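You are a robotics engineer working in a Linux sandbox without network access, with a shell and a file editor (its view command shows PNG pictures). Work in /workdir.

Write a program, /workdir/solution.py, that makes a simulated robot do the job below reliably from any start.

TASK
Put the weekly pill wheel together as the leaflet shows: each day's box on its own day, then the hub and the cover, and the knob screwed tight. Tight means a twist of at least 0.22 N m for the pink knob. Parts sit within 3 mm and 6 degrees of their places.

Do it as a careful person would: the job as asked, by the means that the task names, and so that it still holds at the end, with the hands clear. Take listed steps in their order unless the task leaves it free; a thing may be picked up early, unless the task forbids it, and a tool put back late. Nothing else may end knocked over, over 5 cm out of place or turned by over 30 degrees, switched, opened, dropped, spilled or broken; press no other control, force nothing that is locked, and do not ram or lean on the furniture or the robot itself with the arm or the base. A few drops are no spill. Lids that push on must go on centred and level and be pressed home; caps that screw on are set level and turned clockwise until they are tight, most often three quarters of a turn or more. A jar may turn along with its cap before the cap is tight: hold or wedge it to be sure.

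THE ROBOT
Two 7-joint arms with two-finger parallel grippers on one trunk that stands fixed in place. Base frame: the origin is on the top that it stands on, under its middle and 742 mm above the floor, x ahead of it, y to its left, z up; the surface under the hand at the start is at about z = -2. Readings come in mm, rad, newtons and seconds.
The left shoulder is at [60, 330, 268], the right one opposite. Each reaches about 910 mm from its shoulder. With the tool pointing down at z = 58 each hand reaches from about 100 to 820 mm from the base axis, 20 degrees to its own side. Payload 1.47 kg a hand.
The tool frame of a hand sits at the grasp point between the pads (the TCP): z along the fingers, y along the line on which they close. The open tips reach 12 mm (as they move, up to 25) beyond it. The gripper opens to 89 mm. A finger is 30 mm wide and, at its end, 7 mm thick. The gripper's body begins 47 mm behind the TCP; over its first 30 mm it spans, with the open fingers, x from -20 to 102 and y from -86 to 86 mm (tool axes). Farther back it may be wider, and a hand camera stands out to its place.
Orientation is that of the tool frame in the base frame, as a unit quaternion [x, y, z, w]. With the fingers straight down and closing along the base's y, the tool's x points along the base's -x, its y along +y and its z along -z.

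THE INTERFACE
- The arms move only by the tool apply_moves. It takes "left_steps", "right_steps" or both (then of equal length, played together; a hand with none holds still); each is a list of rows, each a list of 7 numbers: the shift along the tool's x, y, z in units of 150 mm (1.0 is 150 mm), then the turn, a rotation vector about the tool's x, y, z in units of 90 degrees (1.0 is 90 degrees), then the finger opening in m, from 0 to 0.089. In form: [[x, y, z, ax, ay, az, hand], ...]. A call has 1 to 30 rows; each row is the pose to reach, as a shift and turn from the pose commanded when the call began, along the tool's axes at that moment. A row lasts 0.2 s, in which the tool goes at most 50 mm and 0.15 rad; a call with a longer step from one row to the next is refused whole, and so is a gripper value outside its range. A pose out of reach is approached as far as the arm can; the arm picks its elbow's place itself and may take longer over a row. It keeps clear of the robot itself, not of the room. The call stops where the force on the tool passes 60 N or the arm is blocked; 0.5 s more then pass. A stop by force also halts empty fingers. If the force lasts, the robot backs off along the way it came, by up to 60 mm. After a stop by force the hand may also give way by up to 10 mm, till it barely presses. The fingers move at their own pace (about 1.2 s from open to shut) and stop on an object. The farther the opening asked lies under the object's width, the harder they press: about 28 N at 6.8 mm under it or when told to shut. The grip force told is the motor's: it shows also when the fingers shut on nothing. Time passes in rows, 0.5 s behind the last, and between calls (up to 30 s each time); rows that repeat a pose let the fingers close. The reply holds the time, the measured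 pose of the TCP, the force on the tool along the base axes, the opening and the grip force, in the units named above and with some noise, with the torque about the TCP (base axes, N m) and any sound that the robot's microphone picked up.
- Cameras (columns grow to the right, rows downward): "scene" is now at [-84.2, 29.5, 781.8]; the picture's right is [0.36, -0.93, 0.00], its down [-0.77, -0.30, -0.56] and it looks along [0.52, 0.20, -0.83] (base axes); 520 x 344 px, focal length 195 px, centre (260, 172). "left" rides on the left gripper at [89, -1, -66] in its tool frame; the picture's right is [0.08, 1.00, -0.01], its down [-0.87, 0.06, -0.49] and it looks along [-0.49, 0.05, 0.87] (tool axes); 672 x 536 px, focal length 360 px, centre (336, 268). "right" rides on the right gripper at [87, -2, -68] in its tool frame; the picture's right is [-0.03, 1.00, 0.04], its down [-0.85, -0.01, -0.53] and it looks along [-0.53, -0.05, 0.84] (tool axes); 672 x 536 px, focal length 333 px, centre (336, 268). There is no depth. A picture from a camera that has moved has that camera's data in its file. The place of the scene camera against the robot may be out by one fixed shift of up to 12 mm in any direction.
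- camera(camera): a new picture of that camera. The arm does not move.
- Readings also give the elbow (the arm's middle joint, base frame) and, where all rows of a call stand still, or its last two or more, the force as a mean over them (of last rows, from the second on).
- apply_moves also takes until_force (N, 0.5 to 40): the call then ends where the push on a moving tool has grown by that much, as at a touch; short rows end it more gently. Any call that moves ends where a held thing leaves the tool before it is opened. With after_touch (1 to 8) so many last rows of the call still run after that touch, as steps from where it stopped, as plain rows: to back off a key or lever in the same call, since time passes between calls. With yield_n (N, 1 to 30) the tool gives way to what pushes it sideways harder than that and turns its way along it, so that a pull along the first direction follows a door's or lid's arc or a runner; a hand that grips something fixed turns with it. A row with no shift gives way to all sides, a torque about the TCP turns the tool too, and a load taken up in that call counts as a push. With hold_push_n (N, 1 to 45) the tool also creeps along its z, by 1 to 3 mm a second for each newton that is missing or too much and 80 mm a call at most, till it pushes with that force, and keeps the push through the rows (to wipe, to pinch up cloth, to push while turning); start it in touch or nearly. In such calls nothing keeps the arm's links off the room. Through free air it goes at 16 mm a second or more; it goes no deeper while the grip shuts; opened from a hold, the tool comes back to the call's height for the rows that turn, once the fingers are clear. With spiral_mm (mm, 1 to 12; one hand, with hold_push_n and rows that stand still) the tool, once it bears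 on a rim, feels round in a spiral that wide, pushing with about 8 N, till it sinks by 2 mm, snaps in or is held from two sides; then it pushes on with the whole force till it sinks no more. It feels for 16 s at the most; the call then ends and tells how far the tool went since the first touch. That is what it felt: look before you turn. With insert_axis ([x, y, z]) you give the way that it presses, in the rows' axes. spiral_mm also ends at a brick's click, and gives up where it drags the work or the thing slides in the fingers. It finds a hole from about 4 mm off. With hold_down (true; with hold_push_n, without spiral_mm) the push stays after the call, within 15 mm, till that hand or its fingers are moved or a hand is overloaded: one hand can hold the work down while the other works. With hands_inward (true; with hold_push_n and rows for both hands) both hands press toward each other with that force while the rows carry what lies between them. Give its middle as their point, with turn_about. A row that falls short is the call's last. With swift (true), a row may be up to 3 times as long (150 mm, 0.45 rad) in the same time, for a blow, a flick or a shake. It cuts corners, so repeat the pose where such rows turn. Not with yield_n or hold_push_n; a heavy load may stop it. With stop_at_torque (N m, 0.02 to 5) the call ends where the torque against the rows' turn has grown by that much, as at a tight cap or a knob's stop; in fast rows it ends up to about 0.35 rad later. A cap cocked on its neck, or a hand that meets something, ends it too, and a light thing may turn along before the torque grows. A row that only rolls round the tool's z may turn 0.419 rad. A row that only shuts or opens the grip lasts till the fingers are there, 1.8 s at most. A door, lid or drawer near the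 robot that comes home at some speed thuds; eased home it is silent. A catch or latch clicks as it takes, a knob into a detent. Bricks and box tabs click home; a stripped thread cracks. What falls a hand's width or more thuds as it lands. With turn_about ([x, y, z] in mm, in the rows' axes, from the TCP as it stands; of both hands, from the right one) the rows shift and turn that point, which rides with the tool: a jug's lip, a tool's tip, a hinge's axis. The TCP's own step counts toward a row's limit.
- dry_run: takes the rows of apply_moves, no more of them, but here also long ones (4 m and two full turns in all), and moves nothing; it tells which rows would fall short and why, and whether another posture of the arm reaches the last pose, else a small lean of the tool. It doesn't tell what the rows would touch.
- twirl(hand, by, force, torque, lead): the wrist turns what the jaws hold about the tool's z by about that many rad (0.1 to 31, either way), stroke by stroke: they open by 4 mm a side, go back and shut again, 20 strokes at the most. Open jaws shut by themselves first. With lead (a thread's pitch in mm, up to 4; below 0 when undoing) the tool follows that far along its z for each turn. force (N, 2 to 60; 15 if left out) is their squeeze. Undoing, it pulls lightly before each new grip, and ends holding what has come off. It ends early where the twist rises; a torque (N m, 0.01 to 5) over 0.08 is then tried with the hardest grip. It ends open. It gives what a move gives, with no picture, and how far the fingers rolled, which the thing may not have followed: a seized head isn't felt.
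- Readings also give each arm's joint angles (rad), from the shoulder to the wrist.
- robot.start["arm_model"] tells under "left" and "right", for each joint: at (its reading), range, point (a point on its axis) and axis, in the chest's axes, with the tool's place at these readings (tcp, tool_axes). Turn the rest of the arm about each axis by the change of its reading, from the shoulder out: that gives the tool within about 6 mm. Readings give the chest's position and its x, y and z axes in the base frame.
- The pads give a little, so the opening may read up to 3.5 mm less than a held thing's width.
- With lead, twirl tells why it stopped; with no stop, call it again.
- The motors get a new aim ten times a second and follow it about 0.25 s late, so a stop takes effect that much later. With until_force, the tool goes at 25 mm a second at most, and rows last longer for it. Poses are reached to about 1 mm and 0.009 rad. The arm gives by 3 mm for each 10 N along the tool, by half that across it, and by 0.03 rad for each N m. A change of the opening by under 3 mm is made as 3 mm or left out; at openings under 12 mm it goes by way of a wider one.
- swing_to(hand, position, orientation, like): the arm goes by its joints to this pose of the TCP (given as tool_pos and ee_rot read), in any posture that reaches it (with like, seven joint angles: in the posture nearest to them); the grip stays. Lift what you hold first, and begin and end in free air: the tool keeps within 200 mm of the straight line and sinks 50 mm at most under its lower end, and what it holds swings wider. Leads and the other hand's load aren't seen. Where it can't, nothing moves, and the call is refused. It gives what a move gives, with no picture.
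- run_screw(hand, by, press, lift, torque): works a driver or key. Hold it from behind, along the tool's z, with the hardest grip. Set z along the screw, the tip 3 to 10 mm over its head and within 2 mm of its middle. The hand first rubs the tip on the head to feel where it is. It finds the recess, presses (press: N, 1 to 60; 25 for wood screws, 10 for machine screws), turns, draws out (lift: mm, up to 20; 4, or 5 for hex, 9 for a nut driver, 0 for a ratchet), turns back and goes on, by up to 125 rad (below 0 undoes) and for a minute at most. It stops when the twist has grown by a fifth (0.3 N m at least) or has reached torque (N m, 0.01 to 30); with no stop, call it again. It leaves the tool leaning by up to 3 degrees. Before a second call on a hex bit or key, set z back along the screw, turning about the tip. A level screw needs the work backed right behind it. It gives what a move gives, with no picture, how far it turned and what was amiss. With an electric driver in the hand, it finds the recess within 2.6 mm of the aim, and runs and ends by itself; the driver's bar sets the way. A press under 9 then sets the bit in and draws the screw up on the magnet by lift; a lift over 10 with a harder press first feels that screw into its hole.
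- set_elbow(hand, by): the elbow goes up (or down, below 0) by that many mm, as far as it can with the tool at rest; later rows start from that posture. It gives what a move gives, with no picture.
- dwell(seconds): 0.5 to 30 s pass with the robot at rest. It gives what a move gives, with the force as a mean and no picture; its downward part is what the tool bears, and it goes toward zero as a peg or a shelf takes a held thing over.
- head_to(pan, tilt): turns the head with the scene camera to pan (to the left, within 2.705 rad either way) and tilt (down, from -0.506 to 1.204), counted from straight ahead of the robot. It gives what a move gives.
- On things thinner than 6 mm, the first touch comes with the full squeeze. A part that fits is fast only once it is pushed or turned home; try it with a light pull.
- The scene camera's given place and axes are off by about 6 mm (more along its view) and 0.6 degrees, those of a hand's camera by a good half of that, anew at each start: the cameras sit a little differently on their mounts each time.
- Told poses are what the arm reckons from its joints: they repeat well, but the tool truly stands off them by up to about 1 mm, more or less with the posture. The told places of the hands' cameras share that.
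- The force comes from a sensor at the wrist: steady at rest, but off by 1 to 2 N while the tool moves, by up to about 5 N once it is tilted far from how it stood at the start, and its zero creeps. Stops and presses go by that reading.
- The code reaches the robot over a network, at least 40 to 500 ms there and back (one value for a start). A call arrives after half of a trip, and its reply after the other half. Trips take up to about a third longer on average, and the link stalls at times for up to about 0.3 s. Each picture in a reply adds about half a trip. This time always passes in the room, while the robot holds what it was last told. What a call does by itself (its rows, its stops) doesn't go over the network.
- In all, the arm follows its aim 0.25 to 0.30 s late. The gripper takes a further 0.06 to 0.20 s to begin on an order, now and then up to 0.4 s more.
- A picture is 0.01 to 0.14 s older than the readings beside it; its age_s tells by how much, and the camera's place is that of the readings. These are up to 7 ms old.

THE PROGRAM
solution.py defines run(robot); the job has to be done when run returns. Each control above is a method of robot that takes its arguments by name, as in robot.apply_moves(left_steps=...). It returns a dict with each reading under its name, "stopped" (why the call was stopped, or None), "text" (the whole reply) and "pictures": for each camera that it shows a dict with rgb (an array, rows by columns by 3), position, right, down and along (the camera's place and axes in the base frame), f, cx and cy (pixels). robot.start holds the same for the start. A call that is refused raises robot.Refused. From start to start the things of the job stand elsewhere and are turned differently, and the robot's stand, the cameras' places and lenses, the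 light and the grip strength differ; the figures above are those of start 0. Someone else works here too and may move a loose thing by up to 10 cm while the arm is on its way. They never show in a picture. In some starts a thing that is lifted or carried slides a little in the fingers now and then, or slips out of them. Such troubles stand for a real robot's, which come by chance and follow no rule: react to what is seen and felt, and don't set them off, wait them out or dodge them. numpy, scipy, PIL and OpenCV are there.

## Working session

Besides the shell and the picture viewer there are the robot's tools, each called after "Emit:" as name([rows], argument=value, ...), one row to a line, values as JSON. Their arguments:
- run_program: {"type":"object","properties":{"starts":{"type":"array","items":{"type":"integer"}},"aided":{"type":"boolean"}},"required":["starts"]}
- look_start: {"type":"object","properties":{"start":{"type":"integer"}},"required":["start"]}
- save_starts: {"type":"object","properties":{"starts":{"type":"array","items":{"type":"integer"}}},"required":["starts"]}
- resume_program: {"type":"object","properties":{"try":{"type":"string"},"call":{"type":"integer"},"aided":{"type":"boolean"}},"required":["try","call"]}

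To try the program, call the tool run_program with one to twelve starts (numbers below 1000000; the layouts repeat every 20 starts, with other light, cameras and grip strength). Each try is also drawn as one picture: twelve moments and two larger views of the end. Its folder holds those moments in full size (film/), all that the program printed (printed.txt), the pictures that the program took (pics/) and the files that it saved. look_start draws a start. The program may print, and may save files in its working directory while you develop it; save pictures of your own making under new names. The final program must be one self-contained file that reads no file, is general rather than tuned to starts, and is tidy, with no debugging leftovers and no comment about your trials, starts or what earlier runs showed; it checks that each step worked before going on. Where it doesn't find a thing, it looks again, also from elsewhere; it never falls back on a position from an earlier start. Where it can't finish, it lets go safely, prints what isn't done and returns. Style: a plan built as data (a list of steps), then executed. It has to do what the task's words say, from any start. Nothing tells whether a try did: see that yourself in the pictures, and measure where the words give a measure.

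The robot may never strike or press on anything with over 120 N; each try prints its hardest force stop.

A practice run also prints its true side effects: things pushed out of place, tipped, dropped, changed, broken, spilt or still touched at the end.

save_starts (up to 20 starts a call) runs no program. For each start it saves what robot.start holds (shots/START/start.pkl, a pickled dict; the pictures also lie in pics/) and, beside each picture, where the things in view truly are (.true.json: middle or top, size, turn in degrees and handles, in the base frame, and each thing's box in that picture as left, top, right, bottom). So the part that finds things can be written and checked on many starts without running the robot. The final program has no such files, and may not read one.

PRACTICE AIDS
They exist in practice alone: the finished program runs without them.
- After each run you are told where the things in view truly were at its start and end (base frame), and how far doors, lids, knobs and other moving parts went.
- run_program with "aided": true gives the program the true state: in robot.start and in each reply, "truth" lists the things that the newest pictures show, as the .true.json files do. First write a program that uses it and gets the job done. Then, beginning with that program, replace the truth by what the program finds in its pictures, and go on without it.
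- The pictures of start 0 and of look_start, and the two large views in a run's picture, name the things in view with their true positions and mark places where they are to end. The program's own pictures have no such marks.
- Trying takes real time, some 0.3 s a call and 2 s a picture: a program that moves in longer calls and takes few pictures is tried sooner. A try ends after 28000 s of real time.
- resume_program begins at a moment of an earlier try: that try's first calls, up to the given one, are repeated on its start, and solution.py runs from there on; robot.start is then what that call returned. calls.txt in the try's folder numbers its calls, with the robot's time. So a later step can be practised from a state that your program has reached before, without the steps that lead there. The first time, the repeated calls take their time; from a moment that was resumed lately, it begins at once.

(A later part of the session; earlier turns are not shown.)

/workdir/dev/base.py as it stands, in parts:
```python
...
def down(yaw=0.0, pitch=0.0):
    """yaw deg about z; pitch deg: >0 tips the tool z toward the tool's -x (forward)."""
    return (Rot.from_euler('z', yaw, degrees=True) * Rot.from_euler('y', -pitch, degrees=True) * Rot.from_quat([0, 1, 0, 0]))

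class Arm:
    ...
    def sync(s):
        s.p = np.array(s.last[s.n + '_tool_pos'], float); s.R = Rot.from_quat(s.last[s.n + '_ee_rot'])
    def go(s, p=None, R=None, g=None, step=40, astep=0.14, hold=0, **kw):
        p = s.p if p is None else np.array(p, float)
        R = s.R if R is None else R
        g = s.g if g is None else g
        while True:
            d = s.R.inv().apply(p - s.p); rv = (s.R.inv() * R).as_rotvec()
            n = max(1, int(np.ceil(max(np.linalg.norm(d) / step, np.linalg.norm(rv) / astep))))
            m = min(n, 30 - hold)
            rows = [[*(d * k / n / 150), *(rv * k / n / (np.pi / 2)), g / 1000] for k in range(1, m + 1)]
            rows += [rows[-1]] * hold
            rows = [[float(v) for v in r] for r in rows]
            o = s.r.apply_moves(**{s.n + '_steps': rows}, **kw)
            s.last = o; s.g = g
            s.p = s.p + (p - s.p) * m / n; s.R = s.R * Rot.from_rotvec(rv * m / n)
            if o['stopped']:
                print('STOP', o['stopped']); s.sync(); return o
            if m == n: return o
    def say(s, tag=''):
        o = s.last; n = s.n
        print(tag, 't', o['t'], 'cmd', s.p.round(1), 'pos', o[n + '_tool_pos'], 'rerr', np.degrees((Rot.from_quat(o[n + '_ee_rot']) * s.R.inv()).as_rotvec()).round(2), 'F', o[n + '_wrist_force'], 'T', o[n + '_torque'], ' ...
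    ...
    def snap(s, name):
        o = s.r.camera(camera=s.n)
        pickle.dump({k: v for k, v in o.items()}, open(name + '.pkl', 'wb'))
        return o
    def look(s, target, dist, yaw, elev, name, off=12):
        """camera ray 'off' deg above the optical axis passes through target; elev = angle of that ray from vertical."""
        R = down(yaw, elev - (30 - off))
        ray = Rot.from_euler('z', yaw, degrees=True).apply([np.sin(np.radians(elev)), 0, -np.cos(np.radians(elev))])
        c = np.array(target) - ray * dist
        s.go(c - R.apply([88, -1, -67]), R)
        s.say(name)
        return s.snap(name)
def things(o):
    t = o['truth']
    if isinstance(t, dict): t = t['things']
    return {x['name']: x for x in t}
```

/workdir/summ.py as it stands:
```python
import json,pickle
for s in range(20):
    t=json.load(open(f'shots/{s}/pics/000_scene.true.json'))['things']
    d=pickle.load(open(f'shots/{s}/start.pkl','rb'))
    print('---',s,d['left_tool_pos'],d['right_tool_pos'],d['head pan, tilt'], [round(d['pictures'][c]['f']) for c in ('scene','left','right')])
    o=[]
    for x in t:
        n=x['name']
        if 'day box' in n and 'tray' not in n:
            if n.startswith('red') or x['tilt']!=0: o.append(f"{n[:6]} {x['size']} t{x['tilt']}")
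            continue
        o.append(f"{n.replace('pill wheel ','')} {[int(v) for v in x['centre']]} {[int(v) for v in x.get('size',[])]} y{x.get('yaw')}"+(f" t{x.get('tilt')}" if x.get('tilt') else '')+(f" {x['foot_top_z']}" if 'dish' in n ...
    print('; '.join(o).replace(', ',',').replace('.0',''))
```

```bash
cd /workdir/runs/002_start0 && ls . pics film && head -30 printed.txt | cut -c1-400 && head -20 calls.txt | cut -c1-300; cat > /workdir/dev/mont.py <<'E'
import sys,pickle,numpy as np
from PIL import Image
# usage: mont.py out scale cols files...
out,sc,cols=sys.argv[1],float(sys.argv[2]),int(sys.argv[3])
ims=[]
for f in sys.argv[4:]:
    crop=None
    if '@' in f: f,c=f.split('@'); crop=tuple(map(int,c.split(',')))
    if f.endswith('.pkl'):
        d=pickle.load(open(f,'rb')); d=list(d['pictures'].values())[0] if 'pictures' in d else d
        im=Image.fromarray(d['rgb'])
    else: im=Image.open(f).convert('RGB')
    if crop: im=im.crop(crop)
    if sc<0: im=im.rotate(180)
    ims.append(im.resize((int(im.width*abs(sc)),int(im.height*abs(sc))),Image.LANCZOS))
w=max(i.width for i in ims);h=max(i.height for i in ims)
W=Image.new('RGB',(w*cols,h*((len(ims)+cols-1)//cols)))
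for k,i in enumerate(ims): W.paste(i,(w*(k%cols),h*(k//cols)))
W.save(out)
E
python3 /workdir/dev/mont.py /tmp/a.png -1.5 2 leaf_a.pkl leaf_b.pkl
```

```text
.:
box.pkl
calls.txt
cover_side.pkl
cover_top.pkl
dish_side.pkl
dish_side2.pkl
dish_top.pkl
film
film.png
hub.pkl
knob.pkl
leaf_a.pkl
leaf_b.pkl
pics
printed.txt
solution.py
tray.pkl

film:
00_0s.png
01_6s.png
02_6s.png
03_11s.png
04_16s.png
05_16s.png
06_22s.png
07_22s.png
08_29s.png
09_36s.png
10_36s.png
11_38s.png

pics:
000_left.json
000_left.png
000_right.json
000_right.png
000_scene.json
000_scene.png
005_left.json
005_left.png
007_left.json
007_left.png
009_left.json
009_left.png
012_left.json
012_left.png
015_left.json
015_left.png
019_left.json
019_left.png
021_left.json
021_left.png
025_right.json
025_right.png
027_right.json
027_right.png
031_right.json
031_right.png
033_right.json
033_right.png
t: 2.7
left_tool_pos: [405.8, 281.7, 305.1]
left_ee_rot: [0.0, 1.0, 0.0, 0.0]
left_wrist_force: [0.0, -0.1, 0.2]
left_torque: [0.01, 0.01, 0.0]
left_finger_gap: 88.8
left_gripper_force: 0.0
left_joint angles: [1.187, -0.689, -0.773, 2.218, -0.463, 1.468, -2.548]
left_elbow: [35.0, 489.9, 518.1]
right_tool_pos: [330.6, -299.7, 299.9]
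right_ee_rot: [0.0, 1.0, 0.0, -0.001]
right_wrist_force: [-0.2, -0.3, -0.1]
right_torque: [0.04, -0.03, 0.0]
right_finger_gap: 88.8
right_gripper_force: 0.1
right_joint angles: [0.654, -0.791, -0.377, 2.435, -0.265, 1.464, -2.73]
right_elbow: [-66.2, -451.0, 509.1]
right joints allow a turn about the tool's z of: [6.283, -1.571]
chest position: [-0.0, -0.2, 268.0]
chest axes: [[1.0, 0.0, 0.0], [0.0, 1.0, 0.0], [0.0, 0.0, 1.0]]
head pan, tilt: [0.372, 0.974]
dict_keys(['stopped', 'text', 't', 'left_tool_pos', 'left_ee_rot', 'left_wrist_force', 'left_torque', 'left_finger_gap', 'left_gripper_force', 'left_joint angles', 'left_elbow', 'right_tool_pos', 'right_ee_rot', 'right_wrist_force', 'right_torque', 'right_finger_gap', 'right_gripper_force', 'right_joint angles', 'right_elbow', "right joints allow a turn about the tool's z of", 'chest position', 'c
leaf_a t 5.9 cmd [418.9 164.  322.6] pos [419.1, 163.5, 322.8] rerr [0.03 0.38 0.25] F [-0.2, -0.5, -0.2] T [0.05, -0.06, 0.04] gap 88.8 0.1 q [1.012, -0.75, -0.335, 2.583, -0.887, 0.897, -1.993]
leaf_b t 8.1 cmd [418.9 -36.  322.6] pos [419.6, -36.5, 322.3] rerr [0.03 0.27 0.25] F [0.1, -0.4, -0.2] T [0.05, -0.01, 0.04] gap 88.8 0.0 q [1.121, -0.164, -0.119, 2.131, -0.773, 0.918, -1.731]
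dish_top t 10.7 cmd [322.7  47.  172.5] pos [322.5, 46.4, 172.7] rerr [-0.01  0.06 -0.11] F [-0.4, 0.2, 0.2] T [-0.02, -0.06, 0.01] gap 88.8 0.1 q [1.114, -0.066, -0.379, 2.255, 0.166, 1.147, -2.489]
dish_side t 14.8 cmd [256.   91.9 151.5] pos [257.1, 88.8, 152.5] rerr [1.08 0.93 2.52] F [-0.5, 0.1, 0.1] T [-0.01, -0.07, 0.04] gap 88.8 0.1 q [1.89, -2.018, -1.278, 2.887, -1.436, 1.573, -3.06]
dish_side2 t 16.2 cmd [256.  140.1 136.6] pos [257.5, 89.3, 152.6] rerr [18.16  1.29  2.55] F [-0.5, 0.2, 0.3] T [-0.01, -0.07, 0.03] gap 88.8 0.0 q [1.892, -2.016, -1.276, 2.885, -1.435, 1.573, -3.058]
tray t 21.6 cmd [387.7 298.  296.5] pos [387.6, 198.0, 351.3] rerr [17.91  1.3   2.87] F [0.4, 0.3, -0.3] T [-0.03, 0.06, 0.03] gap 88.8 0.0 q [2.22, -0.724, -1.208, 1.7, -0.567, 2.112, -2.004]
box t 24.0 cmd [305.4 208.  137.3] pos [303.5, 156.4, 173.4] rerr [17.69  1.38  2.48] F [0.5, -0.4, -0.2] T [0.06, 0.02, 0.06] gap 88.8 0.1 q [1.981, -0.864, -0.833, 2.733, -1.121, 1.543, -1.422]
cover_top t 29.0 cmd [ 423.7 -174.   186.5] pos [423.4, -173.7, 186.8] rerr [0.03 0.06 0.23] F [0.0, 0.1, -0.1] T [-0.01, 0.02, 0.0] gap 88.8 0.0 q [0.843, -0.009, -0.485, 2.142, 0.091, 1.255, -2.827]
1 2.7 s apply_moves
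2 4.1 s apply_moves
3 5.9 s apply_moves
4 6.2 s camera
5 8.1 s apply_moves
6 8.4 s camera
7 10.7 s apply_moves
8 11.0 s camera
9 14.8 s apply_moves
10 15.0 s camera
11 16.2 s apply_moves
12 16.5 s camera
13 18.0 s apply_moves
14 21.6 s apply_moves
15 21.9 s camera
16 24.0 s apply_moves
17 24.2 s camera
18 26.4 s apply_moves
19 29.0 s apply_moves
20 29.2 s camera
```

View /tmp/a.png

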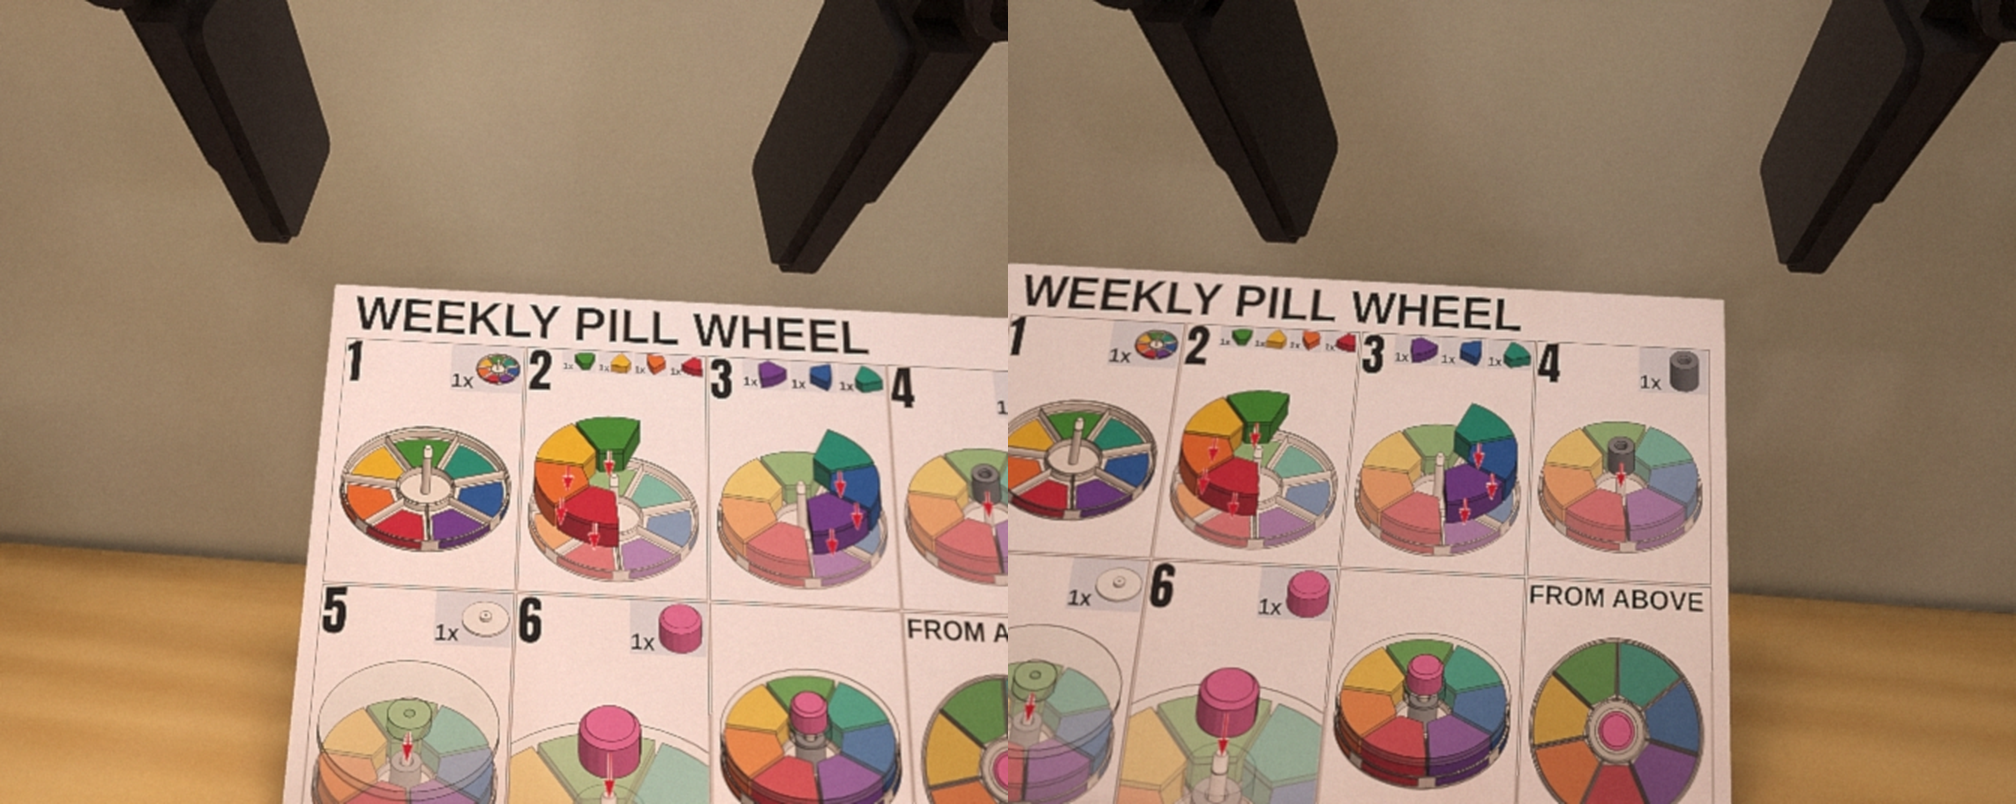

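```bash
cd /workdir/runs/002_start0 && python3 /workdir/dev/mont.py /tmp/a.png 1.5 2 dish_top.pkl@100,0,600,400 dish_side.pkl@100,0,600,400 cover_top.pkl@100,0,600,400 cover_side.pkl@100,0,600,400;  python3 /workdir/dev/mont.py /tmp/b.png 1.2 2 tray.pkl box.pkl hub.pkl knob.pkl
```

```text
(no output)
```

View /tmp/a.png

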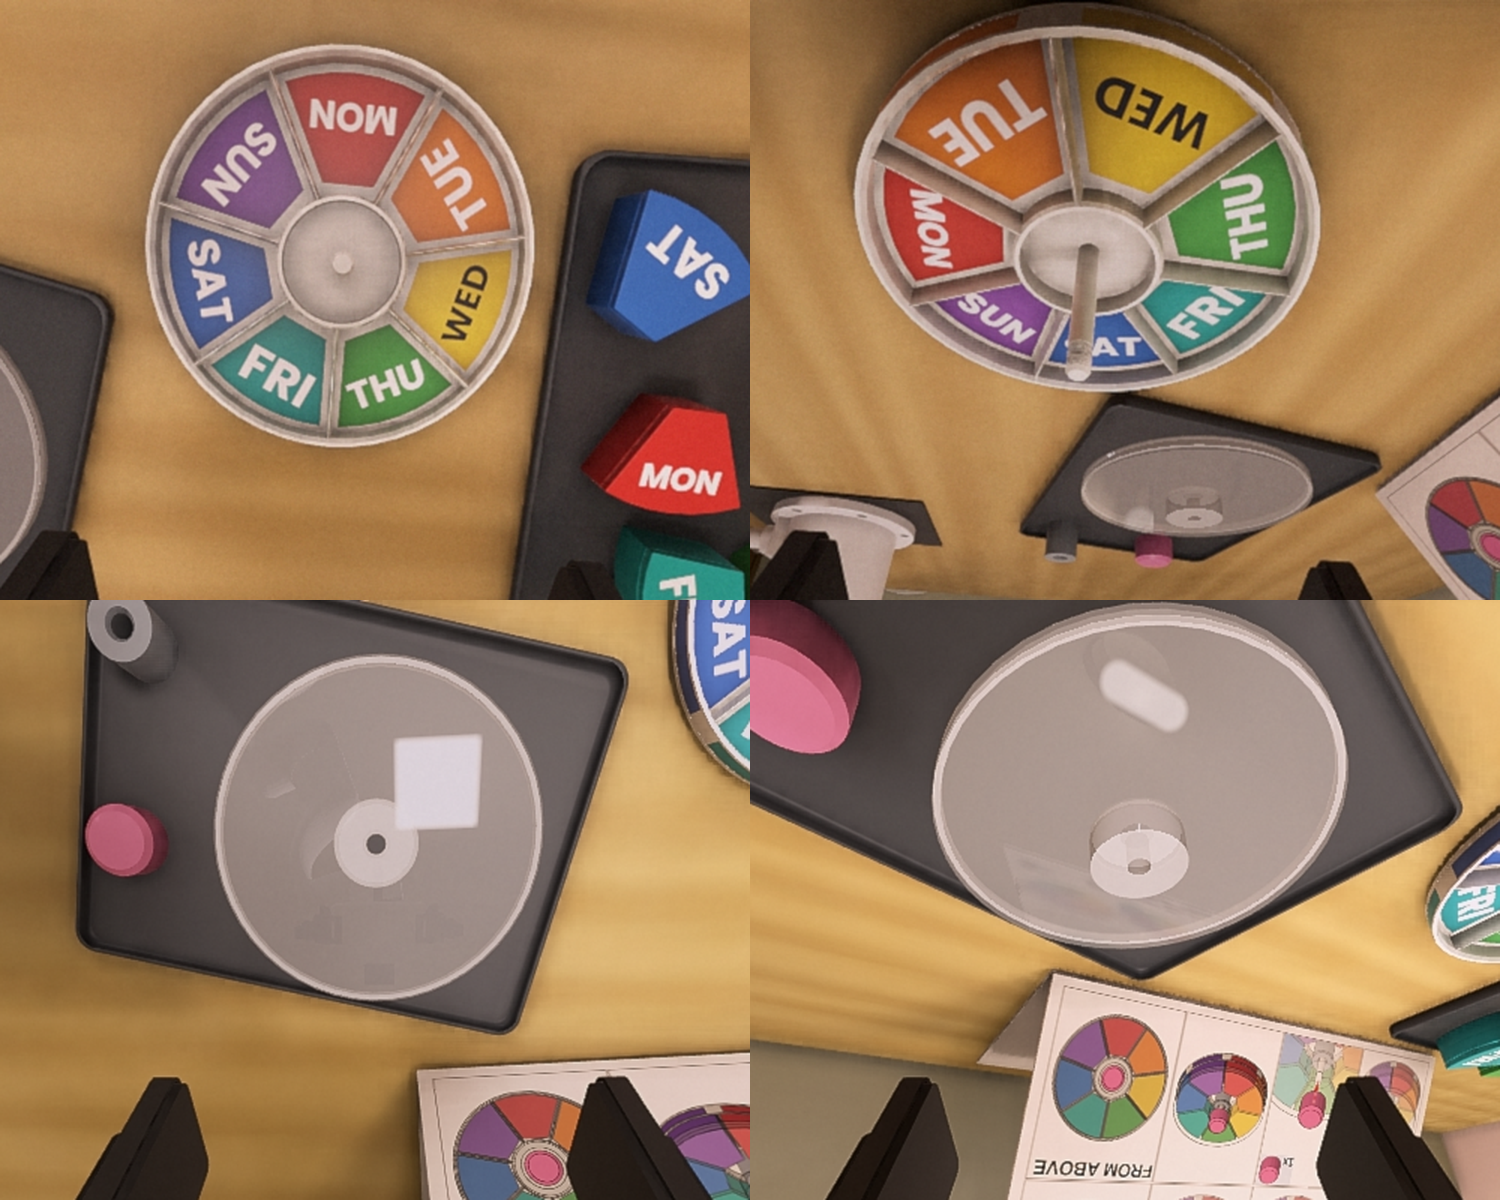

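View /tmp/b.png

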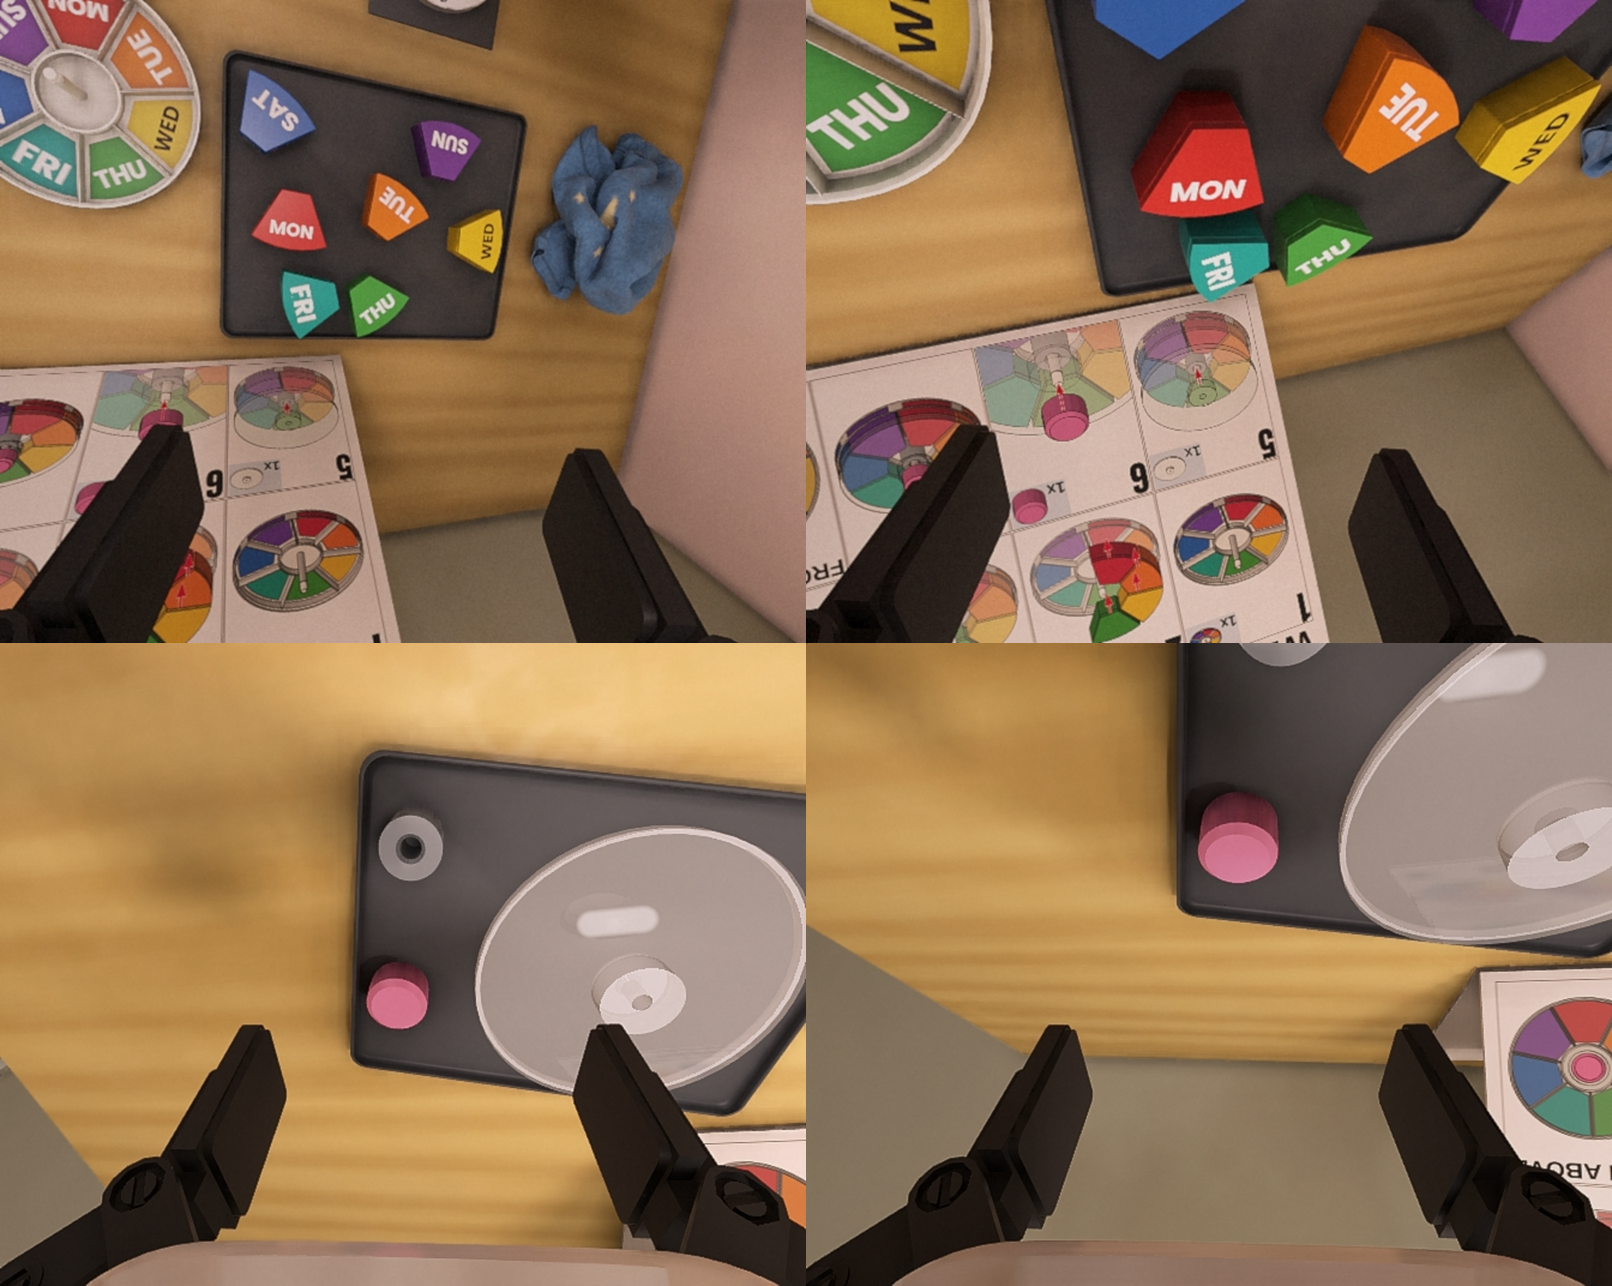

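```bash
cd /workdir && python3 - <<'E'
s=open('dev/base.py').read()
s=s.replace("""        while True:
            d = s.R""","""        while True:
            s.sync()
            d = s.R""")
open('dev/base.py','w').write(s)
E
cat dev/base.py > solution.py; cat >> solution.py <<'E'
def run(robot):
    T = things(robot.start)
    json.dump(T, open('truth.json', 'w'))
    L, R = Arm(robot, 'left'), Arm(robot, 'right')
    R.go([330, -300, 300])
    d = np.array(T['pill wheel dish']['centre']); d[2] = 0
    def over(A, c, yaw, z, name, pitch=0):
        ahead = Rot.from_euler('z', yaw, degrees=True).apply([1, 0, 0])
        A.go(np.r_[c[:2], z] + ahead * 20, down(yaw, pitch)); A.say(name); A.snap(name)
    L.go([300, 200, 250])
    for i, y in enumerate([0, 70, 140, 210, 280]):
        over(L, d, y, 100 + 30 * (i % 2), f'Ld{y}')
    L.look(d + [0, 0, 20], 190, 280, 55, 'Lds280', off=10)
    L.look(d + [0, 0, 20], 200, 200, 0, 'Ldt200', off=10)
    L.go(L.p + [0, 0, 30], down(90))
    b = np.array(T['red day box']['centre'])
    for y in [90, 180, 270]:
        over(L, b, y, 75, f'Lb{y}')
    L.go([330, 330, 250], down(180))
    for y in [0, -90, -180, -270]:
        over(R, d, y, 110, f'Rd{-y}')
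    R.look(d + [0, 0, 30], 190, -280, 75, 'Rds', off=0)
    R.go(R.p + [0, 0, 60])
    b = np.array(T['clear cover']['centre'])
    for y in [-270, -180, -90]:
        over(R, b, y, 100, f'Rc{-y}')
    R.look(b, 190, -90, 70, 'Rcs', off=0)
    R.go(R.p + [0, 0, 40])
    b = np.array(T['gray hub']['centre'])
    R.look(b, 160, -120, 70, 'Rhs', off=0)
    for y in [-120, -240]:
        over(R, b, y, 70, f'Rh{-y}')
    b = np.array(T['pink knob']['centre'])
    for y in [-240, -120]:
        over(R, b, y, 70, f'Rk{-y}')
    R.look(b, 160, -100, 70, 'Rks', off=0)
    R.go([330, -120, 200], down(-90), g=45, hold=5)
    R.say('R'); R.snap('Rown45')
    L.look(R.p, 260, 270, 70, 'Lfing_a', off=0)
    R.go([330, -120, 200], down(-180), g=45); R.say('R'); L.snap('Lfing_b')
    R.go(g=0, hold=7); L.snap('Lfing_c'); R.snap('Rown0'); R.say('R')
    print(robot.dry_run(right_steps=[[0, 0, 0, 0, 0, 3, .05], [5, 0, 0, 0, 0, 0, .05]]))
    for i in range(4):
        R.last = robot.dwell(seconds=0.5); R.say('rest')
E
```

```text
(no output)
```

Emit:
run_program(starts=[0], aided=true)

```text
start 0: the program ran to its end; ended at 111 s after 70 calls; force stops 0; side effects: none; picture: runs/003_start0/film.png
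truly, at the start (base frame, mm): pill wheel dish middle [255.0, 46.0, 30.0], turned -91.0 degrees; red day box middle [330.0, 207.0, 17.0], turned 87.0 degrees; orange day box middle [311.0, 299.0, 17.0], turned -120.0 degrees; yellow day box middle [328.0, 398.0, 17.0], turned -176.0 degrees; green day box middle [400.0, 290.0, 17.0], turned 131.0 degrees; teal day box middle [402.0, 229.0, 17.0], turned 16.0 degrees; blue day box middle [249.0, 185.0, 17.0], turned -122.0 degrees; purple day box middle [248.0, 347.0, 17.0], turned -94.0 degrees; gray hub middle [264.0, -285.0, 17.0], turned 76.0 degrees; clear cover middle [356.0, -175.0, 14.0], turned 21.0 degrees; pink knob middle [352.0, -305.0, 13.0], turned 150.0 degrees; pill wheel leaflet middle [571.0, 63.0, 131.0], turned -87.0 degrees; cover tray middle [344.0, -201.0, 3.0], turned -103.0 degrees; day box tray middle [320.0, 297.0, 4.0], turned -89.0 degrees; blue pajama top middle [287.0, 577.0, 28.0], its own corners (two of the hem, then the upper outer ends) [[311.0, 588.0, 10.0], [289.0, 596.0, -1.0], [223.0, 662.0, -1.0], [319.0, 479.0, 14.0]], the middle of its top edge [237.0, 557.0, 0.0], 22% lying open
truly, at the end (base frame, mm): pill wheel dish middle [255.0, 46.0, 30.0], turned -91.0 degrees; red day box middle [330.0, 207.0, 17.0], turned 87.0 degrees; orange day box middle [311.0, 299.0, 17.0], turned -120.0 degrees; yellow day box middle [328.0, 398.0, 17.0], turned -176.0 degrees; green day box middle [400.0, 290.0, 17.0], turned 131.0 degrees; teal day box middle [402.0, 229.0, 17.0], turned 16.0 degrees; blue day box middle [249.0, 185.0, 17.0], turned -122.0 degrees; purple day box middle [248.0, 347.0, 17.0], turned -94.0 degrees; gray hub middle [264.0, -285.0, 17.0], turned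 76.0 degrees; clear cover middle [356.0, -175.0, 14.0], turned 21.0 degrees; pink knob middle [378.0, -288.0, 13.0], turned 149.0 degrees; cover tray middle [344.0, -201.0, 3.0], turned -103.0 degrees; pill wheel leaflet middle [571.0, 63.0, 131.0], turned -87.0 degrees; day box tray middle [320.0, 297.0, 4.0], turned -89.0 degrees
.0, 31.0]}, {'name': 'orange day box', 'centre': [311.0, 299.0, 17.0], 'size': [66.0, 50.0, 29.0], 'yaw': -120.0, 'tilt': 0, 'foot_top_z': [2.0, 31.0]}, {'name': 'yellow day box', 'centre': [328.0, 398.0, 17.0], 'size': [66.0, 50.0, 29.0], 'yaw': -176.0, 'tilt': 0, 'foot_top_z': [2.0, 31.0]}, {'name': 'green day box', 'centre': [400.0, 290.0, 17.0], 'size': [66.0, 50.0, 29.0], 'yaw': 131.0, 'tilt': 0, 'foot_top_z': [2.0, 31.0]}, {'name': 'teal day box', 'centre': [402.0, 229.0, 17.0], 'size': [66.0, 50.0, 29.0], 'yaw': 16.0, 'tilt': 0, 'foot_top_z': [2.0, 31.0]}, {'name': 'blue day box', 'centre': [249.0, 185.0, 17.0], 'size': [66.0, 50.0, 29.0], 'yaw': -122.0, 'tilt': 0, 'foot_top_z': [2.0, 31.0]}, {'name': 'purple day box', 'centre': [248.0, 347.0, 17.0], 'size': [66.0, 50.0, 29.0], 'yaw': -94.0, 'tilt': 0, 'foot_top_z': [2.0, 31.0]}, {'name': 'gray hub', 'centre': [264.0, -285.0, 17.0], 'size': [28.0, 28.0, 30.0], 'yaw': 76.0, 'tilt': 0, 'foot_top_z': [2.0, 32.0]}, {'name': 'clear cover', 'centre': [356.0, -175.0, 14.0], 'size': [168.0, 168.0, 24.0], 'yaw': 21.0, 'tilt': 0, 'foot_top_z': [2.0, 26.0]}, {'name': 'pink knob', 'centre': [378.0, -288.0, 13.0], 'size': [35.0, 35.0, 23.0], 'yaw': 149.0, 'tilt': 0, 'foot_top_z': [2.0, 25.0]}, {'name': 'cover tray', 'centre': [344.0, -201.0, 3.0], 'size': [256.0, 191.0, 11.0], 'yaw': -103.0, 'tilt': 0, 'foot_top_z': [-2.0, 9.0]}, {'name': 'pill wheel leaflet', 'centre': [571.0, 63.0, 131.0], 'size':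 [420.0, 193.0, 265.0], 'yaw': -87.0, 'tilt': 0, 'foot_top_z': [-2.0, 263.0]}, {'name': 'day box tray', 'centre': [320.0, 297.0, 4.0], 'size': [299.0, 247.0, 11.0], 'yaw': -89.0, 'tilt': 0, 'foot_top_z': [-2.0, 9.0]}], 'pictures': {}}
rest t 107.1 cmd [ 330. -120.  200.] pos [329.3, -120.5, 200.1] rerr [ 0.46 -0.   -0.23] F [0.1, -0.2, 0.1] T [0.02, 0.03, -0.01] gap 0.0 18.2 q [2.583, -0.531, -1.555, 2.049, 2.562, -1.164, -1.859]
rest t 108.4 cmd [ 330. -120.  200.] pos [329.3, -120.4, 200.1] rerr [ 0.46 -0.   -0.23] F [0.0, -0.2, -0.1] T [0.04, 0.01, -0.01] gap 0.0 17.5 q [2.583, -0.531, -1.555, 2.049, 2.562, -1.164, -1.859]
rest t 109.6 cmd [ 330. -120.  200.] pos [329.3, -120.5, 200.1] rerr [ 0.46 -0.   -0.23] F [0.2, -0.2, -0.1] T [0.04, 0.05, -0.01] gap 0.0 17.6 q [2.583, -0.531, -1.555, 2.049, 2.562, -1.164, -1.859]
rest t 110.9 cmd [ 330. -120.  200.] pos [329.3, -120.5, 200.1] rerr [ 0.46 -0.   -0.23] F [0.3, -0.1, 0.0] T [0.02, 0.06, -0.01] gap 0.0 18.3 q [2.583, -0.531, -1.555, 2.049, 2.562, -1.164, -1.859]
```

Emit:
save_starts(starts=[20,21,22,23,40,41,1003,55512])

```text
shots/20: start.pkl, pics/000_scene.true.json, pics/000_right.true.json, pics/000_left.true.json
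shots/21: start.pkl, pics/000_scene.true.json, pics/000_right.true.json, pics/000_left.true.json
shots/22: start.pkl, pics/000_scene.true.json, pics/000_right.true.json, pics/000_left.true.json
shots/23: start.pkl, pics/000_scene.true.json, pics/000_right.true.json, pics/000_left.true.json
shots/40: start.pkl, pics/000_scene.true.json, pics/000_right.true.json, pics/000_left.true.json
shots/41: start.pkl, pics/000_scene.true.json, pics/000_right.true.json, pics/000_left.true.json
shots/1003: start.pkl, pics/000_scene.true.json, pics/000_right.true.json, pics/000_left.true.json
shots/55512: start.pkl, pics/000_scene.true.json, pics/000_right.true.json, pics/000_left.true.json
```

```bash
cd /workdir && sed -i 's/for s in range(20)/import sys\nfor s in map(int,sys.argv[1:])/' summ.py && mv summ.py dev/ && python3 dev/summ.py 20 40 21 41 23 1003 55512 | cut -c1-330; cd runs/003_start0; grep -v "^{" printed.txt | sed 's/F \[.*gap/gap/; s/cmd.*pos/pos/' | cut -c1-200; grep "^{" printed.txt | cut -c1-600;  python3 /workdir/dev/mont.py /tmp/a.png -1 3 Lds280.pkl Rds.pkl Rcs.pkl Rhs.pkl Rks.pkl Rown45.pkl Lfing_a.pkl Lfing_b.pkl Lfing_c.pkl
```

```text
--- 20 [506.2, 335.5, 344.4] [453.6, -94.0, 248.3] [0.042, 1.093] [264, 378, 316]
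dish [255,46,30] [168,168,65] y-91 [-2,63]; red da [66,50,29] t0; gray hub [264,-285,17] [28,28,30] y76; clear cover [356,-175,14] [168,168,24] y21; pink knob [352,-304,13] [35,35,23] y150; leaflet [571,64,131] [420,193,265] y-87; cover tray [344,-201,3] [256,191,11] y-103; day box tray [320,297,4] [299,247,11] y-89
--- 40 [389.5, 250.6, 286.1] [383.9, -76.1, 310.7] [0.131, 1.094] [216, 376, 347]
dish [255,46,30] [168,168,65] y-91 [-2,63]; red da [66,50,29] t0; gray hub [264,-285,17] [28,28,30] y76; clear cover [356,-175,14] [168,168,24] y21; pink knob [352,-304,13] [35,35,23] y150; day box tray [320,297,4] [299,247,11] y-89; leaflet [571,64,131] [420,193,265] y-87; cover tray [344,-201,3] [256,191,11] y-103; blue pajama
--- 21 [393.2, 244.5, 340.2] [459.2, -52.1, 247.4] [0.106, 1.093] [234, 314, 371]
dish [348,60,24] [160,160,62] y-76 [-7,55]; red da [62,47,28] t0; gray hub [262,-314,12] [27,27,29] y157; clear cover [297,-165,8] [160,160,23] y154; pink knob [338,-307,8] [33,33,22] y102; leaflet [585,-9,126] [420,193,265] y-84; cover tray [301,-196,-1] [290,203,11] y-83; day box tray [300,317,-1] [259,243,11] y-91
--- 41 [431.4, 319.0, 258.0] [460.1, -49.5, 250.1] [0.131, 1.087] [248, 319, 366]
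dish [348,60,24] [160,160,62] y-76 [-7,55]; red da [62,47,28] t0; gray hub [262,-314,12] [27,27,29] y157; clear cover [297,-165,8] [160,160,23] y154; pink knob [338,-307,8] [33,33,22] y102; leaflet [585,-9,126] [420,193,265] y-84; day box tray [300,317,-1] [259,243,11] y-91; cover tray [301,-196,-1] [290,203,11] y-83; blue pajam
--- 23 [466.9, 328.5, 270.4] [450.6, -107.6, 280.3] [0.187, 1.112] [198, 346, 362]
dish [266,89,19] [144,144,55] y-103 [-9,46]; red da [56,43,25] t0; gray hub [246,-317,8] [24,24,26] y62; clear cover [274,-174,5] [144,144,20] y-31; pink knob [314,-300,5] [30,30,19] y-167; leaflet [570,79,124] [420,193,265] y-95; day box tray [342,341,-4] [269,248,10] y-94; cover tray [282,-209,-3] [259,203,11] y-85; blue pajam
--- 1003 [407.3, 365.6, 278.3] [452.3, -99.5, 240.1] [0.023, 1.108] [208, 319, 351]
dish [266,89,19] [144,144,55] y-103 [-9,46]; red da [56,43,25] t0; gray hub [246,-317,8] [24,24,26] y62; clear cover [274,-174,5] [144,144,20] y-31; pink knob [314,-300,5] [30,30,19] y-167; leaflet [570,79,124] [420,193,265] y-95; day box tray [342,341,-4] [269,248,10] y-94; cover tray [282,-209,-3] [259,203,11] y-85; blue pajam
--- 55512 [421.3, 252.2, 270.1] [467.5, -172.7, 258.1] [0.084, 0.997] [212, 327, 363]
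dish [410,34,27] [150,150,58] y-10 [-2,56]; red da [58,44,26] t0; gray hub [296,-305,16] [25,25,27] y43; clear cover [349,-205,13] [150,150,21] y98; pink knob [360,-310,13] [31,31,20] y107; leaflet [607,-26,131] [420,193,265] y-92; day box tray [390,303,4] [273,236,11] y-103; cover tray [338,-240,4] [252,191,11] y-96; blue pajam
Ld0 t 6.5 pos [274.8, 45.0, 100.7] rerr [ 0.23  0.   -0.  ] gap 88.8 0.0 q [1.478, -0.182, -0.562, 2.616, -0.155, 0.689, -2.098]
Ld70 t 9.5 pos [262.1, 64.8, 129.5] rerr [-0.41 -0.01 -0.11] gap 88.8 0.0 q [1.281, -0.339, -0.37, 2.67, -0.164, 0.789, -0.878]
Ld140 t 12.4 pos [239.3, 59.4, 99.9] rerr [0.19 0.18 0.12] gap 88.8 0.0 q [1.096, -0.267, -0.117, 2.728, -0.047, 0.684, 0.325]
Ld210 t 15.4 pos [237.4, 35.9, 130.5] rerr [-0.14  0.08  0.16] gap 88.8 0.0 q [0.96, -0.279, 0.068, 2.634, 0.03, 0.785, 1.531]
Ld280 t 18.4 pos [259.4, 26.5, 100.2] rerr [ 0.16  0.01 -0.18] gap 88.8 0.0 q [0.77, -0.138, 0.225, 2.599, 0.047, 0.681, 2.698]
Lds280 t 21.5 pos [247.5, 90.7, 124.2] rerr [-0.52 -0.16 -0.1 ] gap 88.8 0.1 q [1.262, -0.846, -1.004, 3.159, -0.717, 0.232, 2.752]
Ldt200 t 25.1 pos [198.7, 24.0, 126.3] rerr [ 0.58  0.11 -0.13] gap 88.8 0.0 q [1.993, -0.311, -0.651, 2.615, -0.668, 0.96, 2.159]
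Lb90 t 31.4 pos [329.1, 227.5, 75.2] rerr [-0.   -0.32  0.16] gap 88.8 0.1 q [1.602, -1.112, -1.332, 2.768, -1.185, 1.229, -0.351]
Lb180 t 35.0 pos [310.8, 207.3, 75.5] rerr [ 0.34  0.23 -0.23] gap 88.8 0.1 q [1.553, -0.843, -1.229, 2.815, -0.998, 0.995, 1.18]
Lb270 t 38.7 pos [329.9, 187.3, 74.9] rerr [-0.16  0.    0.65] gap 88.8 0.1 q [1.484, -0.492, -1.1, 2.777, -0.682, 0.724, 2.562]
Rd0 t 45.9 pos [275.1, 45.3, 110.2] rerr [0. 0. 0.] gap 88.8 0.2 q [0.99, 0.054, 0.061, 2.347, -0.005, 0.74, -2.087]
Rd90 t 49.5 pos [254.8, 25.8, 110.5] rerr [ 0.   -0.16 -0.16] gap 88.8 0.0 q [0.981, -0.028, 0.091, 2.445, 0.0, 0.723, -0.496]
Rd180 t 53.2 pos [235.2, 46.0, 110.2] rerr [-0.11  0.    0.  ] gap 88.8 0.1 q [0.97, 0.003, 0.164, 2.409, -0.002, 0.731, 1.138]
Rd270 t 57.6 pos [255.0, 66.4, 109.8] rerr [0.   0.16 0.16] gap 88.8 0.1 q [0.972, 0.084, 0.141, 2.314, -0.012, 0.747, 2.69]
Rds t 60.3 pos [240.8, -26.9, 93.7] rerr [ 0.08 -0.03 -0.11] gap 88.8 0.1 q [1.367, -0.284, -0.377, 2.847, 2.279, 0.26, 0.489]
Rc270 t 64.0 pos [355.8, -155.9, 100.0] rerr [0.24 0.24 0.  ] gap 88.8 0.0 q [2.578, -0.949, -1.581, 2.239, 2.08, -1.19, 0.002]
Rc180 t 67.6 pos [336.2, -175.1, 99.6] rerr [-0.23 -0.34  0.34] gap 88.8 0.0 q [2.496, -1.117, -1.457, 2.379, 1.963, -1.325, -1.438]
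Rc90 t 71.2 pos [356.4, -194.8, 99.8] rerr [ 0.    0.   -0.16] gap 88.8 0.1 q [2.445, -1.241, -1.438, 2.347, 1.897, -1.431, -3.06]
Rcs t 73.2 pos [355.8, -138.1, 90.1] rerr [14.17 -0.11 -0.31] gap 88.8 0.1 q [3.061, -1.148, -1.805, 1.96, 1.984, -1.653, -2.95]
Rhs t 76.4 pos [286.0, -251.4, 77.0] rerr [-0.01 -0.04 -0.09] gap 88.8 0.3 q [2.843, -1.091, -1.923, 2.192, 2.229, -1.597, -2.56]
Rh120 t 78.6 pos [253.5, -302.5, 69.7] rerr [ 0.06 -0.1   0.41] gap 88.8 0.1 q [1.85, -1.002, -1.278, 2.847, 2.018, -1.11, -2.662]
Rh240 t 83.0 pos [254.4, -267.2, 70.9] rerr [ 0.02  0.26 -0.1 ] gap 88.8 0.1 q [1.772, -0.368, -1.225, 2.695, 2.566, -0.665, -1.049]
Rk240 t 84.8 pos [342.3, -288.1, 69.5] rerr [-0.06 -0.1  -0.1 ] gap 88.8 0.2 q [2.143, -0.485, -1.74, 2.429, 2.412, -0.766, -1.138]
Rk120 t 88.9 pos [341.6, -322.0, 70.3] rerr [ 0.21 -0.14 -0.1 ] gap 88.8 0.0 q [1.943, -1.016, -1.497, 2.532, 1.963, -1.159, -2.915]
Rks t 91.3 pos [360.5, -265.9, 73.3] rerr [-0.17  0.23  0.16] gap 88.8 0.2 q [2.894, -1.068, -2.011, 2.1, 2.012, -1.656, -2.937]
R t 94.7 pos [329.0, -120.2, 199.0] rerr [-0.24  0.08 -0.16] gap 44.8 0.0 q [2.658, -0.958, -1.342, 2.108, 2.21, -1.44, -3.056]
Lfing_a t 98.5 pos [332.2, 13.6, 294.4] rerr [0.03 0.34 0.22] gap 88.8 0.1 q [1.536, -0.752, -0.787, 2.569, -0.035, 0.628, 2.365]
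R t 102.1 pos [330.8, -119.7, 200.0] rerr [-0.11 -0.34  0.23] gap 44.8 0.1 q [2.599, -0.545, -1.555, 2.046, 2.541, -1.178, -1.843]
R t 104.8 pos [329.3, -120.5, 200.1] rerr [ 0.46 -0.   -0.23] gap 0.0 18.2 q [2.583, -0.531, -1.555, 2.049, 2.562, -1.164, -1.859]
rest t 107.1 pos [329.3, -120.5, 200.1] rerr [ 0.46 -0.   -0.23] gap 0.0 18.2 q [2.583, -0.531, -1.555, 2.049, 2.562, -1.164, -1.859]
rest t 108.4 pos [329.3, -120.4, 200.1] rerr [ 0.46 -0.   -0.23] gap 0.0 17.5 q [2.583, -0.531, -1.555, 2.049, 2.562, -1.164, -1.859]
rest t 109.6 pos [329.3, -120.5, 200.1] rerr [ 0.46 -0.   -0.23] gap 0.0 17.6 q [2.583, -0.531, -1.555, 2.049, 2.562, -1.164, -1.859]
rest t 110.9 pos [329.3, -120.5, 200.1] rerr [ 0.46 -0.   -0.23] gap 0.0 18.3 q [2.583, -0.531, -1.555, 2.049, 2.562, -1.164, -1.859]
{'stopped': None, 'text': 'right hand would fall short: row 2 (row 2: joint 1, 6 at its end (1 is at the shoulder); short by 540.0 mm and 3.386 rad; no clear posture reaches the last pose from here)', 'right hand would fall short': 'row 2 (row 2: joint 1, 6 at its end (1 is at the shoulder); short by 540.0 mm and 3.386 rad; no clear posture reaches the last pose from here)', 'truth': [{'name': 'pill wheel dish', 'centre': [255.0, 46.0, 30.0], 'size': [168.0, 168.0, 65.0], 'yaw': -91.0, 'tilt': 0, 'foot_top_z': [-2.0, 63.0]}, {'name': 'red day box', 'centre': [330.0, 207.0, 17.0], 'size': [66.0
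```

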